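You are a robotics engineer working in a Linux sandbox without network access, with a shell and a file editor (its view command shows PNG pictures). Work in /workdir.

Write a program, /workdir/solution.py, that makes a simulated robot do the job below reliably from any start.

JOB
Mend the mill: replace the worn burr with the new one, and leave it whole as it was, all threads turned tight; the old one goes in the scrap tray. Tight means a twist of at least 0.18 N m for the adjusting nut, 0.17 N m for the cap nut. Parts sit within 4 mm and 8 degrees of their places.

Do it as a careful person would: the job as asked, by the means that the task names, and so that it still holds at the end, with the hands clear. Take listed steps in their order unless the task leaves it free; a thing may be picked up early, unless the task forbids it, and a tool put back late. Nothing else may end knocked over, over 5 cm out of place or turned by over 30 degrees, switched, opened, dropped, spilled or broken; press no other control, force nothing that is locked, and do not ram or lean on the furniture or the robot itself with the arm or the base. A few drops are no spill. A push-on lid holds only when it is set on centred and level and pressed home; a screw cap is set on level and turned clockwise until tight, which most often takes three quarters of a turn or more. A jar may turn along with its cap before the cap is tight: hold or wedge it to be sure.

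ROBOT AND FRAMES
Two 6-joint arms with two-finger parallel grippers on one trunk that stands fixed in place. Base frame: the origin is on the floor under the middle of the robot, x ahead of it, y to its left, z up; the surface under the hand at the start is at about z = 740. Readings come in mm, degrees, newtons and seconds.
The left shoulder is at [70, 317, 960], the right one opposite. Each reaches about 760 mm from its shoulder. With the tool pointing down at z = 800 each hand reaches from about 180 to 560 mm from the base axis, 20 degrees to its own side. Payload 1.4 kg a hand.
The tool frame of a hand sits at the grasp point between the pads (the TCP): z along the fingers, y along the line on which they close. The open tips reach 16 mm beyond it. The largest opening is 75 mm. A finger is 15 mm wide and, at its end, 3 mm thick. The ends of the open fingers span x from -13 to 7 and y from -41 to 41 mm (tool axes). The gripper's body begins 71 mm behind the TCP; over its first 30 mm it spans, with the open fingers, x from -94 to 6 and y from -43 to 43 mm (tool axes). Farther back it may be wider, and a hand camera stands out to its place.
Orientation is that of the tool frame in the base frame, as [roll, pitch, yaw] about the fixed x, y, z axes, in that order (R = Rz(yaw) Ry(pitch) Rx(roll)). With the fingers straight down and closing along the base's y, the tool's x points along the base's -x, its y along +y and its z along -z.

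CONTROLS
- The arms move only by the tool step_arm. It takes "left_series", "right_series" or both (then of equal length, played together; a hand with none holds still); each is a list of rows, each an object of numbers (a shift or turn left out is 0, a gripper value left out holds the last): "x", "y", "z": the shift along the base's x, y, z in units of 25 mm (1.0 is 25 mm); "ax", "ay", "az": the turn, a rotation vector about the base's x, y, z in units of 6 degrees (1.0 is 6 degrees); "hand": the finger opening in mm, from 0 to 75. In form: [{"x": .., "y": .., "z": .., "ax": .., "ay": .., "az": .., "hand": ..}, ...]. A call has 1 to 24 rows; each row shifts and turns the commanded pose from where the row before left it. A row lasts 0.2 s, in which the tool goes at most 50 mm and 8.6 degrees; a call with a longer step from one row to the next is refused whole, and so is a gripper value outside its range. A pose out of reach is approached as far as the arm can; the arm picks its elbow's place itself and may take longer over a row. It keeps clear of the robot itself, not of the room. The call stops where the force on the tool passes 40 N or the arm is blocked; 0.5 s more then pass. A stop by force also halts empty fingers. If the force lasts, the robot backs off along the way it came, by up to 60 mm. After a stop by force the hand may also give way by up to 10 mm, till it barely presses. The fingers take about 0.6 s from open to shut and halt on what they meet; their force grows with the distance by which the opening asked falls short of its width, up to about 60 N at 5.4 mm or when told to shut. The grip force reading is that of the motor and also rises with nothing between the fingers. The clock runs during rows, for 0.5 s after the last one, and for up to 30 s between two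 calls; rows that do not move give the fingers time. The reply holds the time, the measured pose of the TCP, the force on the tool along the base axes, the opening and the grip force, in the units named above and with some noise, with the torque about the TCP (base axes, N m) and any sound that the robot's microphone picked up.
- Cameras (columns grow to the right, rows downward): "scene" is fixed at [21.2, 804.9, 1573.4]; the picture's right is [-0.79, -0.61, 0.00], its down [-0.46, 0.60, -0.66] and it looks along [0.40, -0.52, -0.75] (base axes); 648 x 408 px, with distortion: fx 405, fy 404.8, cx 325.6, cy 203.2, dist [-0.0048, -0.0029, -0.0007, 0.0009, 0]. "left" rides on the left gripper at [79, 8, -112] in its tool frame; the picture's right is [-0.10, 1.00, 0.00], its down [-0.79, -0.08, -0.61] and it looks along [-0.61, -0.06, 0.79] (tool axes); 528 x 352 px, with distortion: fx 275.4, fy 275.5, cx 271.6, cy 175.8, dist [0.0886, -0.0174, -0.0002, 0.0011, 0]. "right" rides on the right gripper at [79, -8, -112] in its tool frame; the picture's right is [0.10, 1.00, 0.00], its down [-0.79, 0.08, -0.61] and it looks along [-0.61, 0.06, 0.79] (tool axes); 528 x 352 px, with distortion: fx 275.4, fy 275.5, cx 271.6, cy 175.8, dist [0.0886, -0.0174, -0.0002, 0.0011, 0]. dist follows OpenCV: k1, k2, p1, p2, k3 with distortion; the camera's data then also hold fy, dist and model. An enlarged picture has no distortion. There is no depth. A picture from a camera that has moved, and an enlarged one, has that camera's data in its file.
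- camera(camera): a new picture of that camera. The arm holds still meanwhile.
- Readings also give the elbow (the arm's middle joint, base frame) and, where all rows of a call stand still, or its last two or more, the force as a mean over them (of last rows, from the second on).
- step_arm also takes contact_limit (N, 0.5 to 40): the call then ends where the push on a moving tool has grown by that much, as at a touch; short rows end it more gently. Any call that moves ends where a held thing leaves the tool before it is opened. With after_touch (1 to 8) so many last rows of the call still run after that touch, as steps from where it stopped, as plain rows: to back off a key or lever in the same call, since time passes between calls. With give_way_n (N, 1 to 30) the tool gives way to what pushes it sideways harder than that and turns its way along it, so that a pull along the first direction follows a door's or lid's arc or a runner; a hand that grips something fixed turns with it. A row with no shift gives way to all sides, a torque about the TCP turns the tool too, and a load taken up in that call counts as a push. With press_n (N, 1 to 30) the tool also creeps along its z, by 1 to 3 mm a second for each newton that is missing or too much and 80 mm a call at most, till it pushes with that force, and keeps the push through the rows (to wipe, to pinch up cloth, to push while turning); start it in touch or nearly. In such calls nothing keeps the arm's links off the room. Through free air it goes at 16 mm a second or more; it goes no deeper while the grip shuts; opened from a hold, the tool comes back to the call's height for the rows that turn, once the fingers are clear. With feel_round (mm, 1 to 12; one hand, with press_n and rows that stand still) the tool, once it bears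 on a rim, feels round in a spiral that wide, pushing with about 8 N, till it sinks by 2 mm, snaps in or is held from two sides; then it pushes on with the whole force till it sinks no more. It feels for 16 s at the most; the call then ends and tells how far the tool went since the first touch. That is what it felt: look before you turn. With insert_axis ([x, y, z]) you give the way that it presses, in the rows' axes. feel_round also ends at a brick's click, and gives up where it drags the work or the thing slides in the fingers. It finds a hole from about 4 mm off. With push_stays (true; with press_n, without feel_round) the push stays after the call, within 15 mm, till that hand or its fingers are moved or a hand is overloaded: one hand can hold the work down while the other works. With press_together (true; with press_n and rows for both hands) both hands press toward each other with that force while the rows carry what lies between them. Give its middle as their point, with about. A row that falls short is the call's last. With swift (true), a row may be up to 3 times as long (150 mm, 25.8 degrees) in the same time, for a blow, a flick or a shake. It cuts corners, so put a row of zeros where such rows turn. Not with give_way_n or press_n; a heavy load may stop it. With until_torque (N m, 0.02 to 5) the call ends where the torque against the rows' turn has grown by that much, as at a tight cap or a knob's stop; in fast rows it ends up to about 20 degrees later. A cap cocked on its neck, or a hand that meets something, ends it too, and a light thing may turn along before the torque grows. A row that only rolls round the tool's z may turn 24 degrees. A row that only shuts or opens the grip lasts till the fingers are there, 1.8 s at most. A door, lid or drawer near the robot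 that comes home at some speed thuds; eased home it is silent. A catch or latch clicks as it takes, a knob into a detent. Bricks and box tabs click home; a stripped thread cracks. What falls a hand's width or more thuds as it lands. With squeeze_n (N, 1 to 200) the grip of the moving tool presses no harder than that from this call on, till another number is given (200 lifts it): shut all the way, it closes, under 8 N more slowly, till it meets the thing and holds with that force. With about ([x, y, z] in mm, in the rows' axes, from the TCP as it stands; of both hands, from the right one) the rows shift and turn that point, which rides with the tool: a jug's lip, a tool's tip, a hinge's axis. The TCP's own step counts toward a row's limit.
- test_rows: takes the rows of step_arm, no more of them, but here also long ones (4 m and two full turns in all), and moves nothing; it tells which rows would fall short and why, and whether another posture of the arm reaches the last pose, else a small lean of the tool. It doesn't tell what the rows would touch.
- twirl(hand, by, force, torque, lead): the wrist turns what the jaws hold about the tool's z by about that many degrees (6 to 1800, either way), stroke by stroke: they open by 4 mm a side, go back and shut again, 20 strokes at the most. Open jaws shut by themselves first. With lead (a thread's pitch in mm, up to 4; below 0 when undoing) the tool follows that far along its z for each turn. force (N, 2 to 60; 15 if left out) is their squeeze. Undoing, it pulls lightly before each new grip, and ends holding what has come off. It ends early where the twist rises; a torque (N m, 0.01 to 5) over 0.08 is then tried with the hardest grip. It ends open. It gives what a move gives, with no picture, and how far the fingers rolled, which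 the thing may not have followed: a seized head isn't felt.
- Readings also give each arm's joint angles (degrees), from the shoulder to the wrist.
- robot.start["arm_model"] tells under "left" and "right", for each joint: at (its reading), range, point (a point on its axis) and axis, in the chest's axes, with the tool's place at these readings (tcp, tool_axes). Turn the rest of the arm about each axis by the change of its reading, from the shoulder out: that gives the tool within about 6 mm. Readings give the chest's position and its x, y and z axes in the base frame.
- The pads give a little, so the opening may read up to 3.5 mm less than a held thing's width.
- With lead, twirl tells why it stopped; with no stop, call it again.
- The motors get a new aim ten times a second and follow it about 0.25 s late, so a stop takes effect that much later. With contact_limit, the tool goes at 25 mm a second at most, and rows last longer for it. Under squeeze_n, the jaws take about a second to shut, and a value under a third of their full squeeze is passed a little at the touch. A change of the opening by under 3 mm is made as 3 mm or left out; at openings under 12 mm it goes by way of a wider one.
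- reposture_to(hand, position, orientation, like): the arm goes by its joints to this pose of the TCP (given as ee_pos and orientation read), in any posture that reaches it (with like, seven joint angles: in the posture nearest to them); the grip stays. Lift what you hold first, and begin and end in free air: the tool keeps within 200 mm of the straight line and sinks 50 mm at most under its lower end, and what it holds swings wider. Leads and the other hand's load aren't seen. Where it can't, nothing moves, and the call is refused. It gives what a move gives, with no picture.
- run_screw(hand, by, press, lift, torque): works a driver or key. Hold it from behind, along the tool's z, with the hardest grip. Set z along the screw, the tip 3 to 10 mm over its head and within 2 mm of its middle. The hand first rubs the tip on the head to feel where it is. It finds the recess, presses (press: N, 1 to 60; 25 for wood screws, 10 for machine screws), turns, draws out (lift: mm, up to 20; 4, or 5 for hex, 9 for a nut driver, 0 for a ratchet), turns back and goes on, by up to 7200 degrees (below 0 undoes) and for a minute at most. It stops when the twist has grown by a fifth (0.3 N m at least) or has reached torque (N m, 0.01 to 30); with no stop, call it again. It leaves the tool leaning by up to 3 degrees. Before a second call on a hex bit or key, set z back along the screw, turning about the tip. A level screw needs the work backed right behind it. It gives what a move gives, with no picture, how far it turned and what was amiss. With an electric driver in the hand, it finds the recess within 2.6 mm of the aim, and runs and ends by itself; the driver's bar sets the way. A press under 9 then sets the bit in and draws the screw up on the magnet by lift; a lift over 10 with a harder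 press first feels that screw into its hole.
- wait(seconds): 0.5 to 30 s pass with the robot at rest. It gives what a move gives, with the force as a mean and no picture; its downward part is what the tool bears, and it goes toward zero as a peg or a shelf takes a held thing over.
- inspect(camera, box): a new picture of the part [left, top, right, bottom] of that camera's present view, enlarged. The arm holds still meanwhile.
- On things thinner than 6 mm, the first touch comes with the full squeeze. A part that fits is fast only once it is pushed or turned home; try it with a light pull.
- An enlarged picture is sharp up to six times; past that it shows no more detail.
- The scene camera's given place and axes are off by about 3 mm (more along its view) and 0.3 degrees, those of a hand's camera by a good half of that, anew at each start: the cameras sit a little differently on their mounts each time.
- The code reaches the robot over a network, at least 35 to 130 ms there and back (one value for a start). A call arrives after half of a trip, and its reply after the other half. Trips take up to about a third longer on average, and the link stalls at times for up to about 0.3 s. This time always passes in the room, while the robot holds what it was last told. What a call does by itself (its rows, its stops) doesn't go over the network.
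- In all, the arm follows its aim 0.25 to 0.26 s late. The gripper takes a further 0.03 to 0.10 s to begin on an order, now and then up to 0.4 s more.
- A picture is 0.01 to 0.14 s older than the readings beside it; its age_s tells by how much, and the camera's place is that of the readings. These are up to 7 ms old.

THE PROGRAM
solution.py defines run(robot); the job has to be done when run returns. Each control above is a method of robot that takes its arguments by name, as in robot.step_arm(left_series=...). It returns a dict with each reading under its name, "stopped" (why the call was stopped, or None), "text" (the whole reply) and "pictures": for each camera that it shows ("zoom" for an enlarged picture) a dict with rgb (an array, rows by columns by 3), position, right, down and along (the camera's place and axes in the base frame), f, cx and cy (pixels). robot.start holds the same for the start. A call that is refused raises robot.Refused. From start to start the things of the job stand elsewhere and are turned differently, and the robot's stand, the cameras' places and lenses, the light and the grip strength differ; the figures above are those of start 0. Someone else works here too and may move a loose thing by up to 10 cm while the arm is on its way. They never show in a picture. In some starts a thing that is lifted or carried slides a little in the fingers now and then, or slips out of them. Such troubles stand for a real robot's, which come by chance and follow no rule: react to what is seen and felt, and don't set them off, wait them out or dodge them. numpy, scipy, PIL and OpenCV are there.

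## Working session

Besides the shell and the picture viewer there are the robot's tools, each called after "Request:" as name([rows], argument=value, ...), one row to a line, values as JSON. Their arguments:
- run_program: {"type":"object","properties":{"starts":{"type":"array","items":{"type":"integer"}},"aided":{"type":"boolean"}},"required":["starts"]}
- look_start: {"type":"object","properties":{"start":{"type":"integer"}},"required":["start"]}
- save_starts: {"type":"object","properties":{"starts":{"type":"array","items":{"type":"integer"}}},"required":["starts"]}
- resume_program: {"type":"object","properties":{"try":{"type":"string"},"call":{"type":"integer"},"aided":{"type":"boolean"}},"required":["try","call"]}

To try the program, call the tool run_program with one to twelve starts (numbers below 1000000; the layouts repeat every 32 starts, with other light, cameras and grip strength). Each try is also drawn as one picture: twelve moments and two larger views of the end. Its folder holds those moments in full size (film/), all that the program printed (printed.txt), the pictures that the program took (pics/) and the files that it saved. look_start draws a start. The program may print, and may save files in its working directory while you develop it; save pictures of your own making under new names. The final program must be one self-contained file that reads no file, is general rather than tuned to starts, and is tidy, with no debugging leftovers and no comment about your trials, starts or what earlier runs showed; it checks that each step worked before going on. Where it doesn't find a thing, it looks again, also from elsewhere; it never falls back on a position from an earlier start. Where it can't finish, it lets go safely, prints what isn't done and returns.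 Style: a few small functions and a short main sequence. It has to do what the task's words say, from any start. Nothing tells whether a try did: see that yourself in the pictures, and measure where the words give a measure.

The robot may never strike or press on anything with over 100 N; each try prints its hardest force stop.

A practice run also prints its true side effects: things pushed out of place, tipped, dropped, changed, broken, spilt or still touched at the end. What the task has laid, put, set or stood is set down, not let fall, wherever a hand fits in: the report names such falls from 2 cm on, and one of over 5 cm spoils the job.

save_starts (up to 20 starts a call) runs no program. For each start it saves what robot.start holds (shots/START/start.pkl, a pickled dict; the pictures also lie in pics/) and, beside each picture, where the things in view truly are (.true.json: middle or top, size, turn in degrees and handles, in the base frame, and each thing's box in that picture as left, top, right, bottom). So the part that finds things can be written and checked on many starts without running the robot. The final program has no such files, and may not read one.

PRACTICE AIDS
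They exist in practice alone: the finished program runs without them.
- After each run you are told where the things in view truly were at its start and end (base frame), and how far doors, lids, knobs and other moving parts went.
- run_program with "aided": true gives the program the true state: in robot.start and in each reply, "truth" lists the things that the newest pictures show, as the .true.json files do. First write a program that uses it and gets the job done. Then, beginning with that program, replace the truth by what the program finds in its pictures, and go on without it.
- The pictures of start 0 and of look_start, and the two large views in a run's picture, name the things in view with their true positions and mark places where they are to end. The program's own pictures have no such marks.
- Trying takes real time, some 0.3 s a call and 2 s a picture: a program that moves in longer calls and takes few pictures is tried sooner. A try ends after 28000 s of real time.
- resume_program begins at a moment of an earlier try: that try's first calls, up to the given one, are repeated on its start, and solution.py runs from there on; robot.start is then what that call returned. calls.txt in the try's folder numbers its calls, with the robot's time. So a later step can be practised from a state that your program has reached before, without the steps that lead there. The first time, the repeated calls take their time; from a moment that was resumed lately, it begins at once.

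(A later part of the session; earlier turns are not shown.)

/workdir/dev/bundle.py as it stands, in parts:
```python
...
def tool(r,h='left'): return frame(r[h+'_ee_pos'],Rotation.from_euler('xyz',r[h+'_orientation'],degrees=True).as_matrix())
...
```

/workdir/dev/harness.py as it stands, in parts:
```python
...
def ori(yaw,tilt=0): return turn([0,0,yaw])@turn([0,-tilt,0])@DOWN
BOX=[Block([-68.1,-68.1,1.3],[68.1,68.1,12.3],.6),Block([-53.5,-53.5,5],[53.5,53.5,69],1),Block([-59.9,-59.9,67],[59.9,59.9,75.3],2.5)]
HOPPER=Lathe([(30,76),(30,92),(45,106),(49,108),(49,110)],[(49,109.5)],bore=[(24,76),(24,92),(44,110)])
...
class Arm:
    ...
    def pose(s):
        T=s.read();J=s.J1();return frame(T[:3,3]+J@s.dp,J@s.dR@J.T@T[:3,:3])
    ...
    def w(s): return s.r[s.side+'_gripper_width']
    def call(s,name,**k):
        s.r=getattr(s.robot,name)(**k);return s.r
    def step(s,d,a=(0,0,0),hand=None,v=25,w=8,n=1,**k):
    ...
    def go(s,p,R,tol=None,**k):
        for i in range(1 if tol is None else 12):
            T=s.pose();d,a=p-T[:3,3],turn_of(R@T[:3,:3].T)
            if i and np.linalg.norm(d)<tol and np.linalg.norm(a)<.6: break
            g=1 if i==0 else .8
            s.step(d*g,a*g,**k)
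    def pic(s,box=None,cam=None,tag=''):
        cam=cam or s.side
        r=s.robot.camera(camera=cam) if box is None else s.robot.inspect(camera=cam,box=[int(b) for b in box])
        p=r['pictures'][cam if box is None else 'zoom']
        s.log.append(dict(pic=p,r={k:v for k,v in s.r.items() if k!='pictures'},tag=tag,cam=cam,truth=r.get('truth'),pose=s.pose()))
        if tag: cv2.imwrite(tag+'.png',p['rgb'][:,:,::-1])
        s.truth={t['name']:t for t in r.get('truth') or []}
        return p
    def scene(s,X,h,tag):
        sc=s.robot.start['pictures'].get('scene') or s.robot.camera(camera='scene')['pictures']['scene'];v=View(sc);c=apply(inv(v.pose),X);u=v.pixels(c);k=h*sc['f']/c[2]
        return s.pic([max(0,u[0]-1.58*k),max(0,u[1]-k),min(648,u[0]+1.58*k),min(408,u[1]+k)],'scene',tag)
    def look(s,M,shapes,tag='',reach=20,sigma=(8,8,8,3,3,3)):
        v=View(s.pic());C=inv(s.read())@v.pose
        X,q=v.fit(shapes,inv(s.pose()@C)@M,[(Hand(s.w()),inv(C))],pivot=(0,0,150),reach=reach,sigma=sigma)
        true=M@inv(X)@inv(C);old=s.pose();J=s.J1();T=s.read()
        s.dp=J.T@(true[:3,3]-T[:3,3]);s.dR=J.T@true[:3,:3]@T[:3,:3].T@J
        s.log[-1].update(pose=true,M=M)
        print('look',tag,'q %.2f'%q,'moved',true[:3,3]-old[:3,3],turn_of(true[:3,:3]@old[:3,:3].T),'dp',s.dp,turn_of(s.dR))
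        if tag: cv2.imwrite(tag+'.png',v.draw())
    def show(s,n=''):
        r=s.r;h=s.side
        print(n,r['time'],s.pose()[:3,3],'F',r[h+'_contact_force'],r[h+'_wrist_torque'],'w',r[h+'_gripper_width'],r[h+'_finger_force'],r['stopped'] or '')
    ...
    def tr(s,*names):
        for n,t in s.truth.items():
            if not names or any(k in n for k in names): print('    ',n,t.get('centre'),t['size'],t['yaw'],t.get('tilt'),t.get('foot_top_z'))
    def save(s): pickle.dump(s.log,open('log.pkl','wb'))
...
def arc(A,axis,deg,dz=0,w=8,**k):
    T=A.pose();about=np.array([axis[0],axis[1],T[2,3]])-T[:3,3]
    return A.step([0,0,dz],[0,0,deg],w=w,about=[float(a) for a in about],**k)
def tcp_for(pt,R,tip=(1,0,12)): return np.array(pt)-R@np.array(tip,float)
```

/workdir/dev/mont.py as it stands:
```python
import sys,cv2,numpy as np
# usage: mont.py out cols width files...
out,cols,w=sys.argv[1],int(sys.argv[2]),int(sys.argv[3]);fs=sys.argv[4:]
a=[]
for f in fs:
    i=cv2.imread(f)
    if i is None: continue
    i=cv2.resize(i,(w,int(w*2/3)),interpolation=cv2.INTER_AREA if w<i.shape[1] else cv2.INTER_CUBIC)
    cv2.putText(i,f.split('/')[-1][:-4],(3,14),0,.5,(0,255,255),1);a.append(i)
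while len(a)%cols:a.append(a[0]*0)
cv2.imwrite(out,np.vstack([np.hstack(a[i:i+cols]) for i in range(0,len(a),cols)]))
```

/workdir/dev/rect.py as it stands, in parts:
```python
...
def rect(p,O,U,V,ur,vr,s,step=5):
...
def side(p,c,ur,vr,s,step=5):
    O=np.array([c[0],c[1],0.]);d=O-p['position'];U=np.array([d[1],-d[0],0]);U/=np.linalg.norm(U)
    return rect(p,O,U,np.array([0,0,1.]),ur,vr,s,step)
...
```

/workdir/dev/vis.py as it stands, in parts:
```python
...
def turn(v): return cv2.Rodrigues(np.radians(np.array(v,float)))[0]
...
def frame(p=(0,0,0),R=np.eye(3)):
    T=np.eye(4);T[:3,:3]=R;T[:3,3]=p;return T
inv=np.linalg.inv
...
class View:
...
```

Request:
resume_program(try="008_start14", call=364, aided=true)

```text
start 14: the program ran to its end; ended at 529 s after 160 calls; force stops 0; side effects: none; picture: runs/009_start14/film.png
truly, at the start (base frame, mm): coffee mill middle [427.0, 182.0, 822.0], turned -64.0 degrees; grounds drawer middle [412.0, 175.0, 772.0], turned -64.0 degrees; burr middle [417.0, 31.0, 753.0], turned -149.0 degrees; copper hopper cover middle [427.0, 182.0, 865.0], turned -64.0 degrees; crank handle middle [446.0, 142.0, 901.0], turned -64.0 degrees; cap nut middle [427.0, 182.0, 903.0], turned -64.0 degrees; scrap top [524.0, -142.0, 744.0], turned 93.0 degrees; scrap tray middle [524.0, -142.0, 751.0], turned 93.0 degrees; leaflet middle [731.0, -34.0, 873.0], turned -83.0 degrees
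truly, at the end (base frame, mm): coffee mill middle [427.0, 182.0, 822.0], turned -64.0 degrees; grounds drawer middle [413.0, 175.0, 772.0], turned -64.0 degrees; grinding ring middle [427.0, 182.0, 824.0], turned -64.0 degrees; burr middle [417.0, 31.0, 753.0], turned -149.0 degrees; spacer sleeve middle [427.0, 182.0, 848.0], turned -64.0 degrees; copper hopper cover middle [281.0, 436.0, 755.0], turned -16.0 degrees; crank handle middle [454.0, 415.0, 760.0], turned 20.0 degrees; adjusting nut middle [427.0, 182.0, 858.0], turned -64.0 degrees; worn burr middle [427.0, 182.0, 831.0], turned -64.0 degrees; scrap top [524.0, -142.0, 744.0], turned 93.0 degrees; scrap tray middle [524.0, -142.0, 751.0], turned 93.0 degrees; leaflet middle [731.0, -34.0, 873.0], turned -83.0 degrees
0.01] w 20.8 27.6 
down 499.1 [269.5 440.6 794.5] F [0.5, 1.0, -0.2] [-0.03, 0.03, 0.0] w 20.8 27.2 
down 499.9 [269.5 440.7 791.8] F [-0.4, 0.1, 2.4] [0.0, 0.07, 0.01] w 20.8 27.7 
down 500.7 [269.5 440.6 789.9] F [0.7, 0.2, 2.9] [-0.02, 0.11, 0.01] w 20.8 27.5 
down 501.6 [270.1 439.8 787.9] F [-0.1, -0.1, 1.4] [-0.01, 0.06, 0.01] w 20.8 28.0 
down 502.4 [270.1 439.8 784.8] F [-3.0, -1.0, 0.3] [0.03, -0.02, -0.04] w 20.8 27.5 
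down 503.2 [269.8 440.1 782.4] F [0.3, -0.5, -0.2] [-0.03, 0.05, 0.0] w 20.8 27.2 
down 504.1 [269.5 439.3 779.2] F [-0.1, 0.8, -0.3] [-0.02, 0.08, -0.03] w 20.8 27.4 
down 504.9 [268.9 440.1 777.9] F [-1.5, -2.1, 2.4] [0.06, 0.0, 0.05] w 20.8 27.3 
down 505.7 [269.7 439.6 777.2] F [-1.2, 0.1, 5.1] [0.01, 0.07, 0.0] w 20.8 27.7 
down 506.6 [269.8 439.6 776.9] F [-2.9, -0.3, 8.2] [-0.03, 0.02, 0.0] w 20.8 27.6 
down 507.4 [269.8 439.6 777. ] F [-2.4, -0.3, 8.2] [-0.07, -0.06, -0.05] w 20.8 27.2 
down 508.2 [269.8 439.6 777. ] F [-2.0, -1.5, 9.0] [-0.06, -0.05, -0.06] w 20.8 26.6 
down 509.1 [269.8 439.6 777. ] F [-2.5, -0.7, 8.9] [-0.04, -0.07, -0.01] w 20.8 27.7 
     copper hopper cover [281.0, 436.0, 755.0] [98.0, 98.0, 31.0] -16.0 0 [740.0, 771.0]
     copper hopper cover [281.0, 436.0, 755.0] [98.0, 98.0, 31.0] -16.0 0 [740.0, 771.0]
look i q 0.80 moved [-0.1 -0.4  0.7] [-0.1  0.4  0.1] dp [-2.3  1.4 -2. ] [-4.1  1.3  1.2]
     coffee mill [427.0, 182.0, 822.0] [136.0, 136.0, 165.0] -64.0 0 [740.0, 905.0]
     grounds drawer [413.0, 175.0, 772.0] [82.0, 112.0, 36.0] -64.0 0 [754.0, 790.0]
     grinding ring [427.0, 182.0, 824.0] [44.0, 44.0, 16.0] -64.0 0 [816.0, 832.0]
     burr [417.0, 31.0, 753.0] [30.0, 30.0, 26.0] -149.0 0 [740.0, 766.0]
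     copper hopper cover [281.0, 436.0, 755.0] [98.0, 98.0, 31.0] -16.0 0 [740.0, 771.0]
     crank handle [454.0, 415.0, 760.0] [109.0, 26.0, 41.0] 20.0 0 [740.0, 781.0]
     adjusting nut [427.0, 182.0, 858.0] [32.0, 32.0, 10.0] -64.0 0 [853.0, 863.0]
     cap nut [335.0, 326.0, 750.0] [24.0, 24.0, 20.0] -56.0 0 [740.0, 759.0]
     worn burr [427.0, 182.0, 831.0] [30.0, 30.0, 26.0] -64.0 0 [818.0, 844.0]
     scrap None [124.0, 94.0] 93.0 None None
     scrap tray [524.0, -142.0, 751.0] [130.0, 100.0, 22.0] 93.0 0 [740.0, 762.0]
     leaflet [731.0, -34.0, 873.0] [420.0, 193.0, 265.0] -83.0 0 [740.0, 1005.0]
look j q 0.84 moved [-0.5  0.1 -0.7] [-0.2 -0.3 -0.3] dp [-2.7  1.4 -2.7] [-4.2  0.9  0.8]
look k q 0.71 moved [-1.6  7.9 -1.4] [-1.6 -0.3 -2.7] dp [-7.2  8.1 -4.1] [-5.5  0.2 -1.9]
```

```bash
cd /workdir/runs/009_start14; grep -v '^down' printed.txt | cut -c1-130 | head -48; python3 ../../dev/mont.py /tmp/l.png 4 500 capz.png az.png g.png g3.png crank0.png bz.png h2.png i.png iz.png jz.png kz.png s3.png
```

```text
look  q 0.83 moved [ 0.8  1.8 -1.6] [-0.1 -0.  -0. ] dp [ 0.2  2.  -1.6] [-3.8  0.9  1.7]
over 401.5 [329.8 330.1 779.4] F [-1.4, -0.4, -0.3] [0.04, 0.02, -0.01] w 23.0 27.0 
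     cap nut [335.0, 326.0, 750.0] [24.0, 24.0, 20.0] -56.0 0 [740.0, 760.0]
     cap nut [335.0, 326.0, 750.0] [24.0, 24.0, 20.0] -56.0 0 [740.0, 759.0]
look a q 0.86 moved [-4.9  1.6 -1. ] [-0.2  0.1 -0.4] dp [-5.   1.9 -2.6] [-4.   0.9  1.2]
look  q 0.82 moved [ 0.5 -0.1 -0.2] [ 0.3  0.2 -0.2] dp [-4.4  2.  -2.9] [-3.8  1.2  1. ]
grip 430.2 [426.4 182.4 897.5] F [-4.9, 1.4, 0.1] [-0.01, 0.0, -0.02] w 18.4 49.7 
     crank handle [452.0, 143.0, 895.0] [109.0, 26.0, 41.0] -57.0 11 [865.0, 926.0]
lift 431.3 [426.5 182.7 898.5] F [-4.5, 1.1, -3.2] [0.0, 0.02, 0.02] w 18.4 49.2 
     copper hopper cover [427.0, 182.0, 865.0] [98.0, 98.0, 31.0] -64.0 0 [850.0, 881.0]
     crank handle [452.0, 143.0, 896.0] [109.0, 26.0, 41.0] -57.0 11 [866.0, 927.0]
lift 432.5 [426.4 182.4 903.7] F [-4.2, 2.1, -4.9] [-0.03, -0.06, 0.03] w 18.4 49.8 
     copper hopper cover [427.0, 182.0, 865.0] [98.0, 98.0, 31.0] -64.0 0 [850.0, 881.0]
     crank handle [452.0, 143.0, 901.0] [109.0, 26.0, 41.0] -57.0 11 [870.0, 932.0]
lift 433.7 [425.9 182.9 914. ] F [-1.5, 0.4, -2.1] [0.01, -0.03, 0.0] w 18.4 49.2 
     copper hopper cover [427.0, 182.0, 865.0] [98.0, 98.0, 31.0] -64.0 0 [850.0, 881.0]
     crank handle [452.0, 143.0, 911.0] [109.0, 26.0, 41.0] -57.0 12 [880.0, 942.0]
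lift 434.9 [424.5 182.8 921.2] F [-4.9, 1.8, -3.6] [-0.01, -0.01, -0.01] w 18.4 49.3 
     copper hopper cover [427.0, 182.0, 865.0] [98.0, 98.0, 31.0] -64.0 0 [850.0, 881.0]
     crank handle [450.0, 143.0, 918.0] [109.0, 26.0, 41.0] -57.0 12 [887.0, 950.0]
lift 436.1 [424.4 183.4 930.4] F [1.6, -0.2, -1.3] [0.03, 0.01, -0.03] w 18.4 49.5 
     copper hopper cover [427.0, 182.0, 865.0] [98.0, 98.0, 31.0] -64.0 0 [850.0, 881.0]
     crank handle [450.0, 143.0, 927.0] [109.0, 26.0, 41.0] -57.0 12 [896.0, 959.0]
over 443.0 [400.3 401.5 779.2] F [-3.7, -1.1, 0.3] [-0.03, -0.04, 0.03] w 18.4 49.7 
     crank handle [455.0, 415.0, 762.0] [109.0, 26.0, 41.0] 19.0 2 [740.0, 784.0]
     crank handle [454.0, 415.0, 760.0] [109.0, 26.0, 41.0] 20.0 0 [740.0, 781.0]
look b q 0.93 moved [ 1.8 -0.6  0.1] [-0.2 -0.2  0.3] dp [-2.5  2.1 -2.8] [-3.9  1.   1.3]
look  q 0.86 moved [ 0.1 -0.3  0. ] [ 0.1 -0.  -0.2] dp [-2.3  1.8 -2.7] [-3.8  1.   1.1]
grip 481.6 [424.3 182.  889.3] F [-2.2, 0.1, -0.3] [0.01, -0.05, -0.05] w 20.8 27.4 
     copper hopper cover [427.0, 182.0, 866.0] [98.0, 98.0, 31.0] -64.0 0 [850.0, 881.0]
lift 482.9 [424.2 183.  894. ] F [-0.2, 0.5, -4.3] [0.02, -0.02, 0.0] w 20.8 28.1 
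     copper hopper cover [426.0, 182.0, 870.0] [98.0, 98.0, 31.0] -64.0 0 [854.0, 886.0]
     cap nut [335.0, 326.0, 750.0] [24.0, 24.0, 20.0] -56.0 0 [740.0, 759.0]
lift 484.3 [424.3 184.  903.6] F [0.5, -1.8, -2.8] [-0.01, -0.06, 0.04] w 20.8 27.7 
     copper hopper cover [426.0, 182.0, 879.0] [98.0, 98.0, 31.0] -64.0 0 [863.0, 895.0]
     cap nut [335.0, 326.0, 750.0] [24.0, 24.0, 20.0] -56.0 0 [740.0, 759.0]
lift 485.7 [423.1 183.3 914.3] F [-3.8, 1.1, -4.0] [-0.01, -0.07, 0.0] w 20.8 27.7 
     copper hopper cover [425.0, 183.0, 891.0] [98.0, 98.0, 31.0] -64.0 1 [874.0, 907.0]
     cap nut [335.0, 326.0, 750.0] [24.0, 24.0, 20.0] -56.0 0 [740.0, 759.0]
lift 487.1 [423.3 182.9 924.3] F [-2.7, 1.9, -3.6] [-0.04, -0.05, -0.01] w 20.8 27.7 
     copper hopper cover [425.0, 183.0, 901.0] [98.0, 98.0, 31.0] -64.0 1 [884.0, 917.0]
     cap nut [335.0, 326.0, 750.0] [24.0, 24.0, 20.0] -56.0 0 [740.0, 759.0]
lift 488.4 [423.7 183.6 934. ] F [-0.7, 0.4, -1.6] [-0.03, -0.01, 0.03] w 20.8 27.5 
     copper hopper cover [426.0, 183.0, 910.0] [98.0, 98.0, 31.0] -64.0 1 [893.0, 927.0]
     cap nut [335.0, 326.0, 750.0] [24.0, 24.0, 20.0] -56.0 0 [740.0, 759.0]
lift 489.8 [423.8 183.7 943.8] F [0.6, 0.5, -2.4] [-0.02, -0.03, 0.01] w 20.8 28.1 
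     copper hopper cover [426.0, 182.0, 920.0] [98.0, 98.0, 31.0] -64.0 1 [903.0, 937.0]
     cap nut [335.0, 326.0, 750.0] [24.0, 24.0, 20.0] -56.0 0 [740.0, 759.0]
```

View /tmp/l.png

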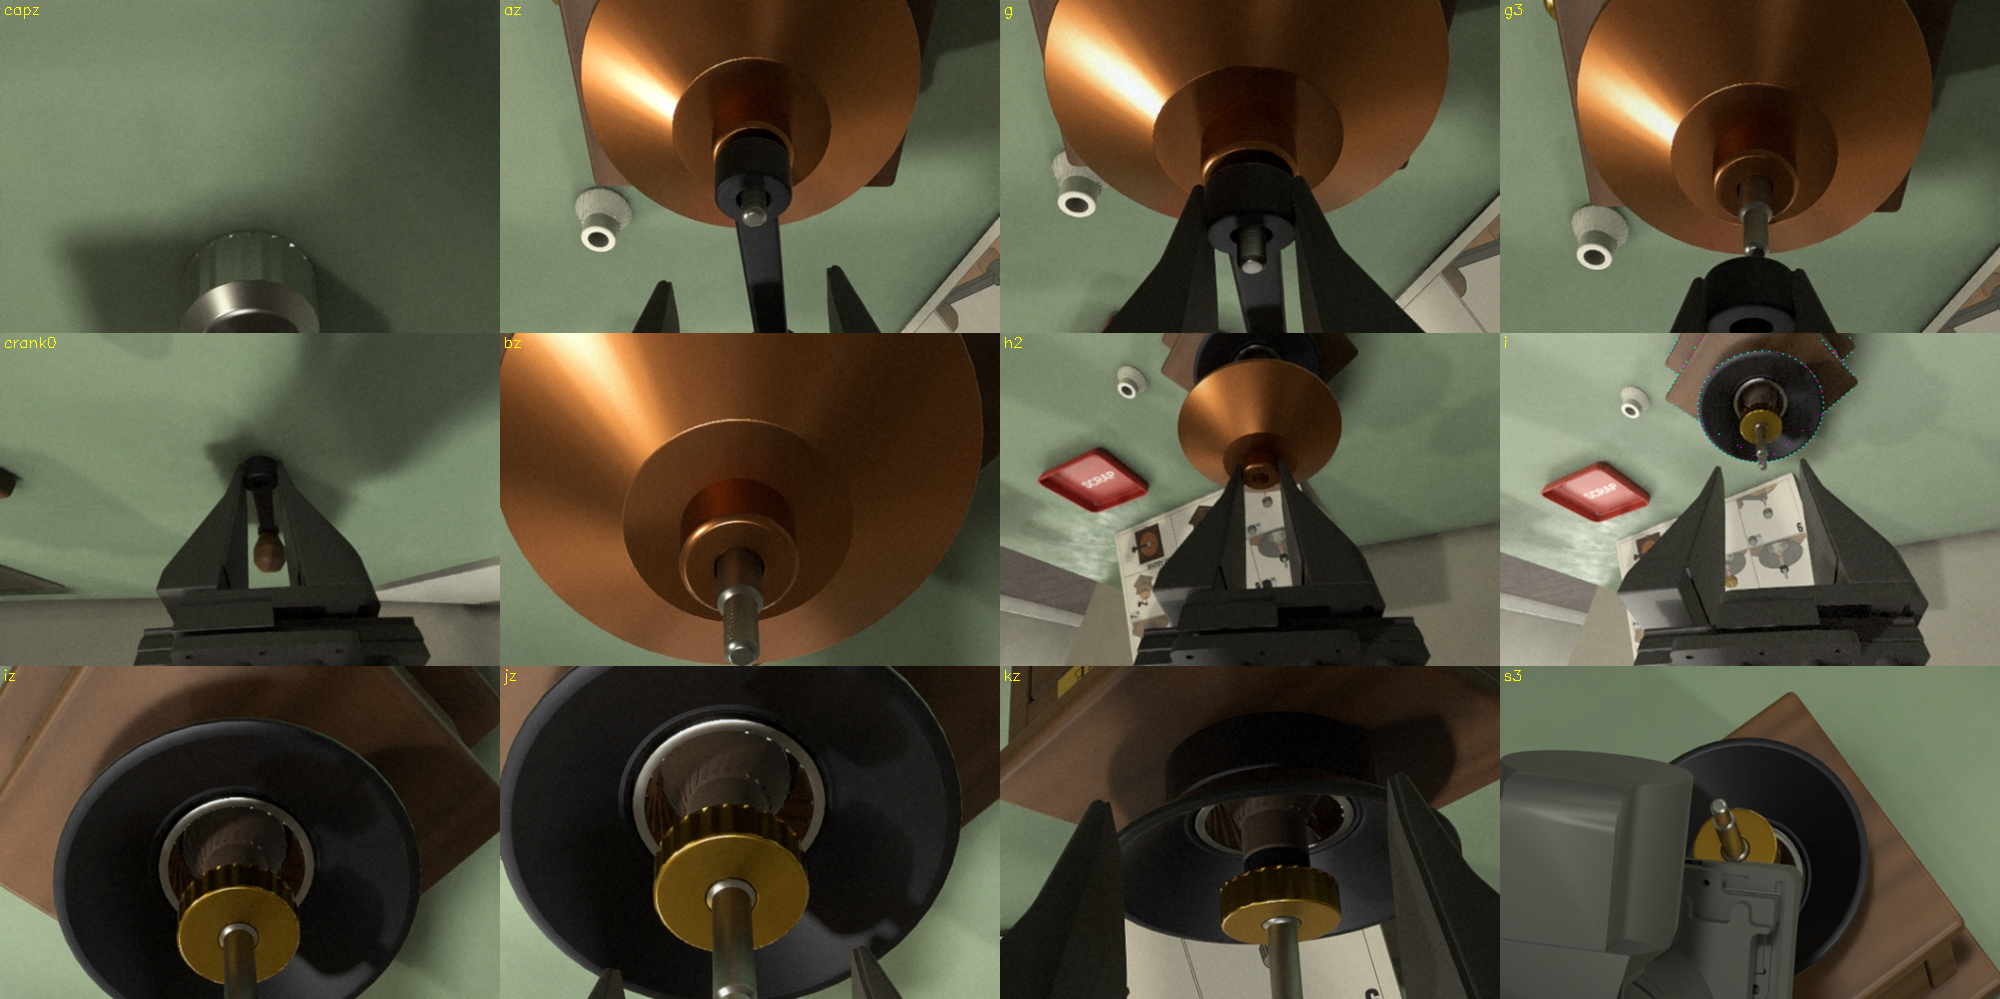

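```bash
cd /workdir; tail -2 runs/009_start14/calls.txt; cat >> dev/harness.py <<'E'
def down(A,xy,R,z,tag):
    A.go(np.array([*xy,A.pose()[2,3]]),R);A.go(np.array([*xy,z+12]),R,tol=2);A.show('over')
    A.step([0,0,-25],v=3,contact_limit=4);A.show('down')
    A.pic(tag=tag+'0');A.tr(tag)
    A.step([0,0,0],hand=A.w()+14);A.step([0,0,40],v=10);A.pic(tag=tag);A.tr(tag)
    A.pic([200,40,350,140],tag=tag+'z')
E
cat > solution.py <<'E'
import sys;sys.path.insert(0,'/workdir/dev')
from harness import *
def run(robot):
    A=Arm(robot,'left');M=frame([427,182,740],turn([0,0,-64]));m=M[:3,3];y0=-18
    A.call('wait',seconds=.5)
    S=BOX+[HOPPER];A.dR=turn([-3.9,1,1.2]);A.dp=np.array([-2.5,1.5,-2.5])
    A.step([0,0,60]);A.go(m+[0,0,200],ori(y0,15),hand=42);A.look(M,S)
    A.go(m+[0,0,160],ori(y0-50,15));A.look(M,S)
    for i in range(30):
        R=ori(y0-50,15);p=tcp_for(m+[0,0,118.5+i*.35],R)
        A.go(p,R,tol=1.5,v=8);A.look(M,S,'b' if i==0 else '');A.go(p,R,tol=.8,v=8)
        A.step([0,0,0],hand=0,squeeze_n=30)
        if i==0:
            for k in range(4): arc(A,m,3);A.show('  t')
        arc(A,m,100 if i else 88,.4);A.show('turned')
        z=A.pose()[2,3];A.step([0,0,7],v=2);A.show('pull');A.pic([200,80,350,180],tag='z%d'%i);A.tr('nut')
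        if A.pose()[2,3]-z>2.5: break
        A.step([0,0,-7],v=3);A.step([0,0,0],hand=42)
        arc(A,m,-100)
    for i in range(6): A.step([0,0,9],v=4);A.show('lift');A.look(M,S,'l%d'%i);A.tr('adj')
    A.pic([200,80,350,180],tag='nutheld')
    down(A,(335,395),ori(15,15),755,'adj')
    A.go(np.array([335,395,960]),ori(0,15),hand=28)
    R=ori(y0,15)
    for name,z,xy in (('spacer',109,(260,330)),('worn',99,(300,260))):
        A.go(m+[0,0,200],R,tol=1.5);A.look(M,S,name+'a')
        p=tcp_for(m+[0,0,z],R);A.go(p+[0,0,30],R,tol=1);A.look(M,S);A.pic([200,40,350,140],tag=name+'b');A.go(p,R,tol=.7,v=6);A.look(M,S);A.go(p,R,tol=.7,v=6)
        A.step([0,0,0],hand=0,squeeze_n=20);A.show('grip');A.pic([200,80,350,180],tag=name+'c');A.tr(name)
        for i in range(8 if z>100 else 11): A.step([0,0,9],v=4);A.show('lift');A.look(M,S);A.tr(name)
        A.pic([200,60,350,160],tag=name+'held')
        down(A,xy,ori(0,15),755 if z>100 else 772,name)
        A.go(np.array([*xy,960]),ori(0,15),hand=28)
    A.go(m+[-20,6,200],R,tol=1);A.look(M,S,'i');A.tr();A.pic([190,0,370,120],tag='iz')
    A.go(m+[-25,8,170],R,tol=1);A.look(M,S,'j');A.pic([180,50,380,183],tag='jz');A.pic([235,130,315,183],tag='jzz')
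    A.go(m+[0,0,200],R);A.go(m+[-60,140,200],R);
    A.scene(m+[0,0,120],60,'s3')
    A.save()
E
```

```text
523 528.5 s camera
524 528.6 s inspect
```

Request:
resume_program(try="009_start14", call=524, aided=true)

```text
start 14: the program ran to its end; ended at 1054 s after 486 calls; force stops 0; side effects: none; picture: runs/010_start14/film.png
truly, at the start (base frame, mm): coffee mill middle [427.0, 182.0, 822.0], turned -64.0 degrees; grounds drawer middle [412.0, 175.0, 772.0], turned -64.0 degrees; burr middle [417.0, 31.0, 753.0], turned -149.0 degrees; copper hopper cover middle [427.0, 182.0, 865.0], turned -64.0 degrees; crank handle middle [446.0, 142.0, 901.0], turned -64.0 degrees; cap nut middle [427.0, 182.0, 903.0], turned -64.0 degrees; scrap top [524.0, -142.0, 744.0], turned 93.0 degrees; scrap tray middle [524.0, -142.0, 751.0], turned 93.0 degrees; leaflet middle [731.0, -34.0, 873.0], turned -83.0 degrees
truly, at the end (base frame, mm): coffee mill middle [427.0, 182.0, 822.0], turned -64.0 degrees; grounds drawer middle [413.0, 175.0, 772.0], turned -64.0 degrees; grinding ring middle [428.0, 182.0, 824.0], turned -64.0 degrees; burr middle [417.0, 31.0, 753.0], turned -149.0 degrees; spacer sleeve middle [258.0, 326.0, 744.0], turned -45.0 degrees; copper hopper cover middle [281.0, 436.0, 755.0], turned -16.0 degrees; crank handle middle [454.0, 415.0, 760.0], turned 20.0 degrees; adjusting nut middle [341.0, 391.0, 745.0], turned -60.0 degrees; cap nut middle [335.0, 326.0, 750.0], turned -56.0 degrees; worn burr middle [304.0, 257.0, 753.0], turned -46.0 degrees; scrap top [524.0, -142.0, 744.0], turned 93.0 degrees; scrap tray middle [524.0, -142.0, 751.0], turned 93.0 degrees; leaflet middle [731.0, -34.0, 873.0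], turned -83.0 degrees
0] [30.0, 30.0, 26.0] -64.0 1 [886.0, 912.0]
lift 1024.9 [426.4 181.  928.8] F [-0.3, 0.6, -0.9] [0.0, -0.01, 0.01] w 16.8 16.2 
look  q 0.80 moved [ 0.1 -0.5  0. ] [0.1 0.1 0. ] dp [-1.   1.3 -2.8] [-3.8  1.8  1.3]
     worn burr [427.0, 182.0, 908.0] [30.0, 30.0, 26.0] -64.0 1 [895.0, 921.0]
lift 1026.4 [426.4 180.2 939.2] F [3.5, 0.2, -1.1] [-0.04, -0.07, -0.07] w 16.8 16.8 
look  q 0.82 moved [0.2 0.1 0. ] [-0.1 -0.1  0. ] dp [-0.8  1.5 -2.8] [-3.9  1.7  1.3]
     worn burr [427.0, 182.0, 919.0] [30.0, 30.0, 26.0] -64.0 1 [905.0, 932.0]
lift 1027.8 [427.8 180.1 947.8] F [-1.2, 1.6, -2.2] [-0.02, -0.03, -0.03] w 16.8 16.5 
look  q 0.77 moved [-0.4  0.7  0.1] [-0.2 -0.3 -0.1] dp [-1.4  2.1 -2.6] [-4.   1.3  1.2]
     worn burr [428.0, 181.0, 927.0] [30.0, 30.0, 26.0] -64.0 1 [914.0, 941.0]
over 1033.9 [299.9 260.9 782.6] F [-2.0, -0.1, -0.1] [0.01, -0.01, 0.03] w 16.8 16.4 
STOP stopped in row 7 (left hand): the force on the tool changed by as much as was asked; the commanded pose now lies on the row's line, as far along as the tool got
down 1035.9 [302.6 259.5 772.3] F [0.4, 0.5, 0.5] [0.02, -0.02, -0.01] w 16.8 15.9 stopped in row 7 (left hand): the force on the tool changed by as much as was asked; the commanded pose now lies on the row's line, as far along as the tool got
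     worn burr [304.0, 257.0, 753.0] [30.0, 30.0, 26.0] -46.0 1 [740.0, 767.0]
     worn burr [304.0, 257.0, 753.0] [30.0, 30.0, 26.0] -46.0 0 [740.0, 766.0]
look i q 0.81 moved [-0.5 -0.5  1. ] [ 0.1 -0.  -0. ] dp [-1.8  1.4 -1.7] [-3.9  1.3  1.2]
     coffee mill [427.0, 182.0, 822.0] [136.0, 136.0, 165.0] -64.0 0 [740.0, 905.0]
     grounds drawer [413.0, 175.0, 772.0] [82.0, 112.0, 36.0] -64.0 0 [754.0, 790.0]
     grinding ring [428.0, 182.0, 824.0] [44.0, 44.0, 16.0] -64.0 0 [816.0, 832.0]
     burr [417.0, 31.0, 753.0] [30.0, 30.0, 26.0] -149.0 0 [740.0, 766.0]
     copper hopper cover [281.0, 436.0, 755.0] [98.0, 98.0, 31.0] -16.0 0 [740.0, 771.0]
     crank handle [454.0, 415.0, 760.0] [109.0, 26.0, 41.0] 20.0 0 [740.0, 781.0]
     cap nut [335.0, 326.0, 750.0] [24.0, 24.0, 20.0] -56.0 0 [740.0, 759.0]
     worn burr [304.0, 257.0, 753.0] [30.0, 30.0, 26.0] -46.0 0 [740.0, 766.0]
     scrap None [124.0, 94.0] 93.0 None None
     scrap tray [524.0, -142.0, 751.0] [130.0, 100.0, 22.0] 93.0 0 [740.0, 762.0]
     leaflet [731.0, -34.0, 873.0] [420.0, 193.0, 265.0] -83.0 0 [740.0, 1005.0]
look j q 0.78 moved [-1.1 -0.   0.1] [-0.1  0.1 -0.1] dp [-2.8  1.1 -1.6] [-4.   1.4  1.2]
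```

```bash
cd /workdir/runs/010_start14; tail -1 calls.txt; grep -v '^look' printed.txt | cut -c1-110 > /tmp/p.txt; head -9 /tmp/p.txt; grep -c turned /tmp/p.txt; grep 'adjusting' /tmp/p.txt | tail -16 | head -12;  grep -B3 -A24 'lift' /tmp/p.txt | grep -v adjus | sed -n '1,32p' | grep -v '^  '; python3 ../../dev/mont.py /tmp/l.png 4 500 z0.png nutheld.png adjz.png spacerb.png spacerc.png spacerheld.png spacerz.png wornc.png wornheld.png iz.png jz.png jzz.png
```

```text
1010 1053.9 s inspect
  t 554.5 [425.1 184.5 871.8] F [-1.4, 0.6, -0.7] [0.07, -0.18, -0.2] w 31.0 28.1 
  t 555.4 [425.2 184.7 871.9] F [-1.9, -0.2, -0.5] [0.09, -0.17, -0.18] w 31.0 26.7 
  t 556.2 [425.  184.4 872. ] F [-0.9, -0.7, -0.5] [0.09, -0.13, -0.1] w 31.0 27.0 
  t 557.0 [424.9 184.4 872. ] F [-0.3, 0.5, -1.0] [0.14, -0.12, -0.12] w 31.0 27.6 
turned 559.9 [423.4 181.2 872. ] F [-3.9, 2.3, 0.1] [-0.21, -0.13, -0.09] w 31.0 27.0 
pull 561.3 [423.  181.6 872.6] F [-4.8, 3.3, -4.0] [-0.08, -0.09, -0.07] w 31.0 27.0 
     adjusting nut [427.0, 182.0, 858.0] [32.0, 32.0, 10.0] 37.0 0 [853.0, 863.0]
     cap nut [335.0, 326.0, 750.0] [24.0, 24.0, 20.0] -56.0 0 [740.0, 759.0]
turned 575.0 [424.4 182.1 872. ] F [-8.0, 3.9, 0.3] [-0.22, -0.18, -0.14] w 30.4 27.4 
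22
     adjusting nut [427.0, 182.0, 864.0] [32.0, 32.0, 10.0] -15.0 0 [859.0, 869.0]
     adjusting nut [427.0, 182.0, 864.0] [32.0, 32.0, 10.0] 80.0 0 [859.0, 870.0]
     adjusting nut [427.0, 182.0, 865.0] [32.0, 32.0, 10.0] 179.0 0 [860.0, 870.0]
     adjusting nut [427.0, 182.0, 865.0] [32.0, 32.0, 10.0] -79.0 0 [860.0, 870.0]
     adjusting nut [427.0, 182.0, 866.0] [32.0, 32.0, 10.0] 18.0 0 [861.0, 871.0]
     adjusting nut [427.0, 182.0, 866.0] [32.0, 32.0, 10.0] 116.0 0 [861.0, 871.0]
     adjusting nut [427.0, 182.0, 867.0] [32.0, 32.0, 10.0] -142.0 0 [862.0, 872.0]
     adjusting nut [427.0, 181.0, 872.0] [32.0, 32.0, 10.0] -43.0 2 [866.0, 877.0]
     adjusting nut [426.0, 182.0, 878.0] [32.0, 32.0, 10.0] -43.0 2 [872.0, 883.0]
     adjusting nut [427.0, 181.0, 888.0] [32.0, 32.0, 10.0] -43.0 2 [882.0, 893.0]
     adjusting nut [427.0, 181.0, 896.0] [32.0, 32.0, 10.0] -43.0 2 [891.0, 902.0]
     adjusting nut [427.0, 181.0, 906.0] [32.0, 32.0, 10.0] -43.0 2 [901.0, 912.0]
pull 912.3 [423.4 180.4 883.7] F [-0.2, 0.7, -1.3] [0.02, -0.02, -0.05] w 30.4 27.2 
lift 913.7 [422.8 181.1 889.6] F [0.1, -0.3, -1.4] [0.04, -0.02, -0.03] w 30.4 26.6 
lift 915.2 [424.5 179.6 900.4] F [-1.0, -0.3, -1.7] [0.01, -0.03, -0.01] w 30.4 27.3 
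lift 916.7 [425.  180.3 909.1] F [-0.4, -0.1, -1.5] [0.04, -0.03, -0.01] w 30.4 26.6 
lift 918.3 [426.6 176.2 919. ] F [0.1, 0.0, -2.2] [0.04, -0.03, 0.0] w 30.4 27.0 
lift 919.8 [430.5 180.5 929.4] F [-1.7, 0.9, -1.5] [0.02, -0.05, 0.02] w 30.4 27.0 
lift 921.3 [429.8 180.2 936.9] F [-0.5, -0.2, -1.5] [0.03, -0.03, 0.03] w 30.4 26.5 
over 928.2 [335.8 395.1 766.4] F [-3.9, -0.9, -0.8] [0.02, -0.06, 0.01] w 30.4 27.0 
STOP stopped in row 6 (left hand): the force on the tool changed by as much as was asked; the commanded pose n
down 929.9 [336.9 395.8 757.9] F [0.8, 0.9, -1.9] [-0.01, -0.02, -0.02] w 30.4 26.5 stopped in row 6 (left han
grip 957.3 [426.1 182.7 862. ] F [2.6, -1.1, -0.8] [0.03, 0.04, 0.03] w 16.8 16.9 
lift 958.6 [425.9 182.8 869.7] F [0.1, -0.1, -3.1] [-0.05, -0.06, 0.02] w 16.8 16.5 
lift 960.1 [425.2 181.6 877.7] F [-2.7, 1.8, -1.9] [0.01, -0.1, -0.05] w 16.8 16.9 
lift 961.6 [423.9 183.2 887.2] F [-0.1, -0.5, -0.9] [0.0, -0.03, -0.01] w 16.8 16.8 
lift 963.1 [425.  181.5 895.7] F [1.9, -0.4, -0.8] [-0.04, -0.01, -0.04] w 16.8 16.3 
lift 964.5 [426.4 182.4 904.7] F [-1.3, 0.3, -2.8] [0.01, -0.03, -0.01] w 16.8 16.4 
lift 966.0 [426.1 181.8 913.6] F [-0.6, 0.9, -1.2] [-0.01, -0.05, -0.02] w 16.8 17.0 
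lift 967.4 [425.3 182.  922.4] F [-0.3, -1.0, -1.9] [-0.02, -0.02, 0.02] w 16.8 16.5 
lift 968.9 [426.4 181.3 931.1] F [0.5, 1.5, -1.1] [-0.02, -0.04, -0.04] w 16.8 16.7 
over 982.9 [255.5 330.8 781.8] F [-0.1, 1.0, 0.7] [0.07, 0.04, -0.02] w 16.8 16.6 
down 983.7 [255.5 330.8 781.8] F [0.6, 0.4, 0.6] [0.02, 0.03, -0.02] w 16.8 16.4 
```

View /tmp/l.png

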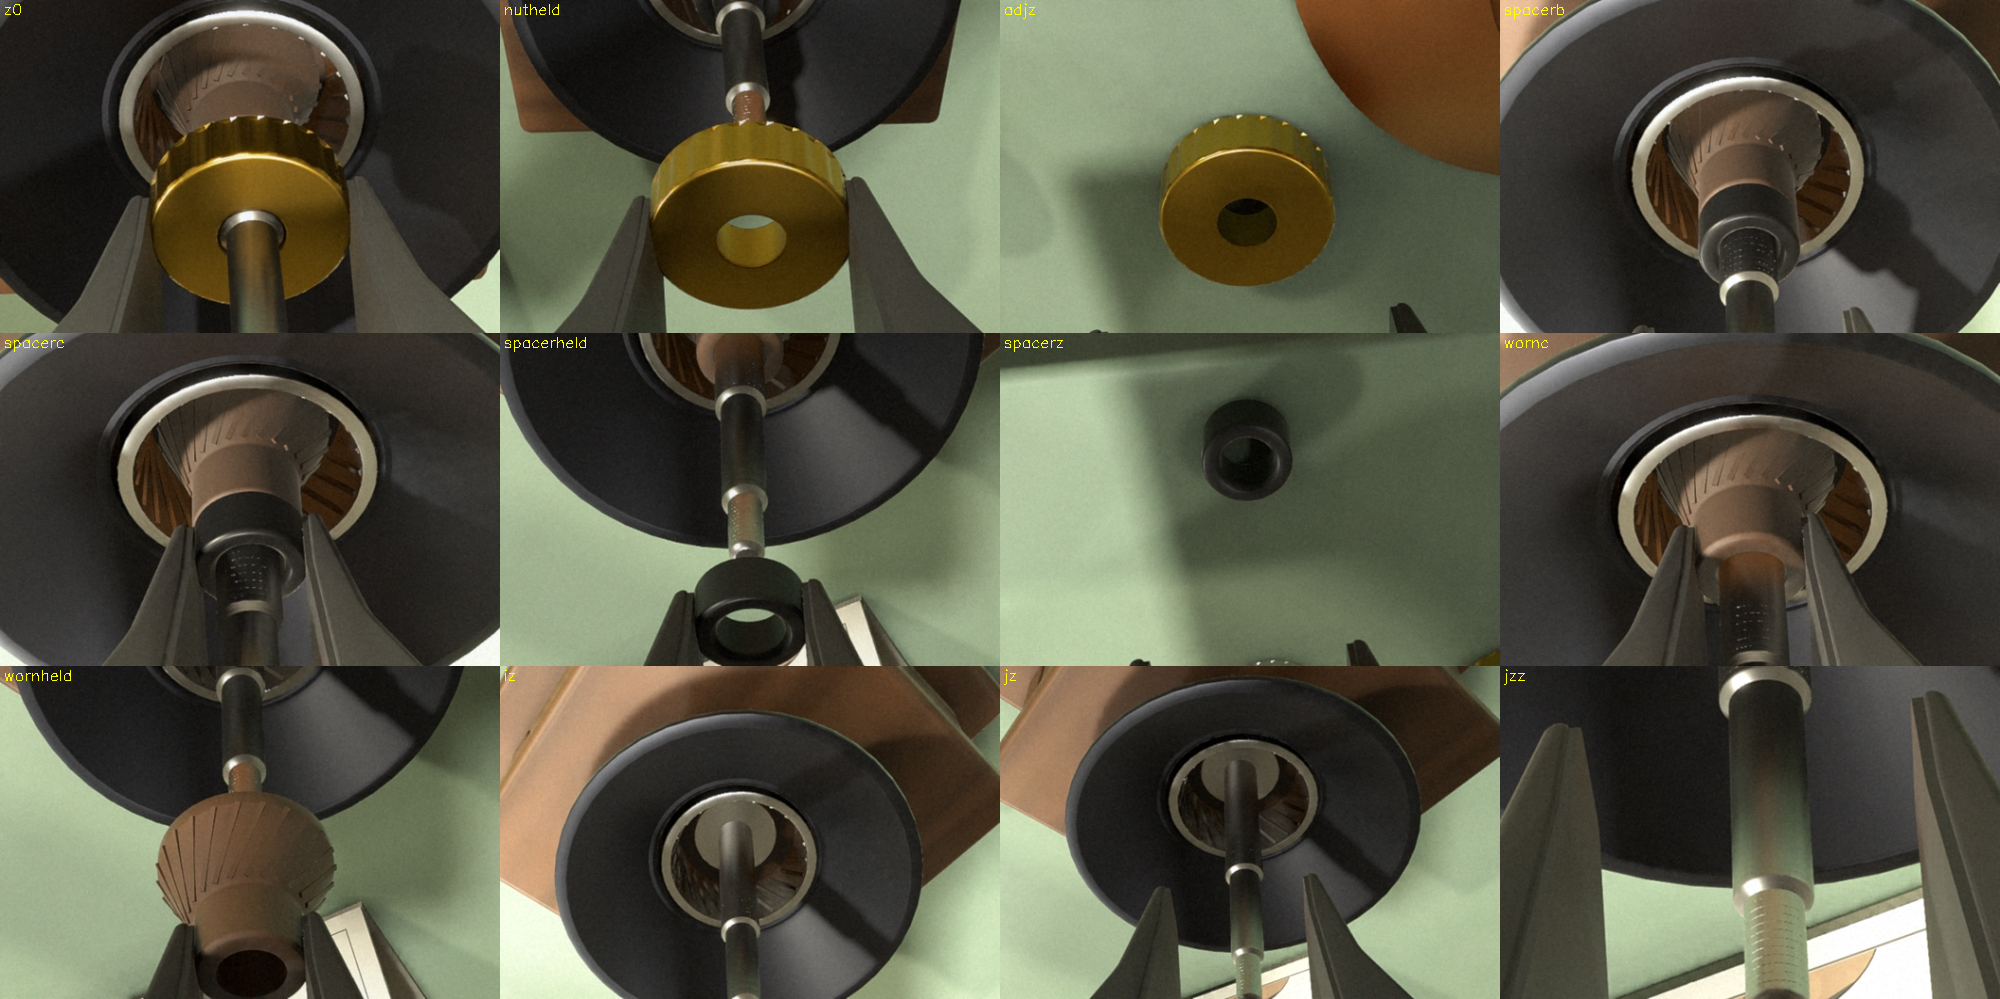

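```bash
cd /workdir/dev; cat > /tmp/t4.py <<'E'
import sys;sys.path.insert(0,'/workdir/dev')
from bundle import *
from harness import BOX
import rect
log=pickle.load(open('/workdir/runs/010_start14/log.pkl','rb'))
log9=pickle.load(open('/workdir/runs/009_start14/log.pkl','rb'))
M=frame([427,182,740],turn([0,0,-64]))
def truecam(l):
    v=View(l['pic']);C=inv(tool(l['r']))@v.pose;return v,l['pose']@C,C
def sidev(l,c,ur,vr,s):
    v,T,C=truecam(l);p=dict(l['pic']);p.update(position=T[:3,3]-[0,0,740],right=T[:3,0],down=T[:3,1],along=T[:3,2])
    return rect.side(p,c,ur,vr,s,2)
by={l['tag']:l for l in log+log9 if l['tag']}
by.update({l['tag']:l for l in log if l['tag']})
a=[sidev(by['jz'],M[:2,3],(-12,12),(70,170),10),sidev(by['jzz'],M[:2,3],(-10,10),(70,170),10),sidev(by['spacerheld'],M[:2,3],(-12,12),(100,200),10),sidev(by['spacerb'],M[:2,3],(-24,24),(70,170),10),sidev(by['bz'],M[:2,3],(-14,14),(70,170),10),sidev(by['nutheld'],M[:2,3],(-20,20),(110,210),10)]
cv2.imwrite('/tmp/l.png',np.hstack(a))
E
python3 /tmp/t4.py
```

```text
(no output)
```

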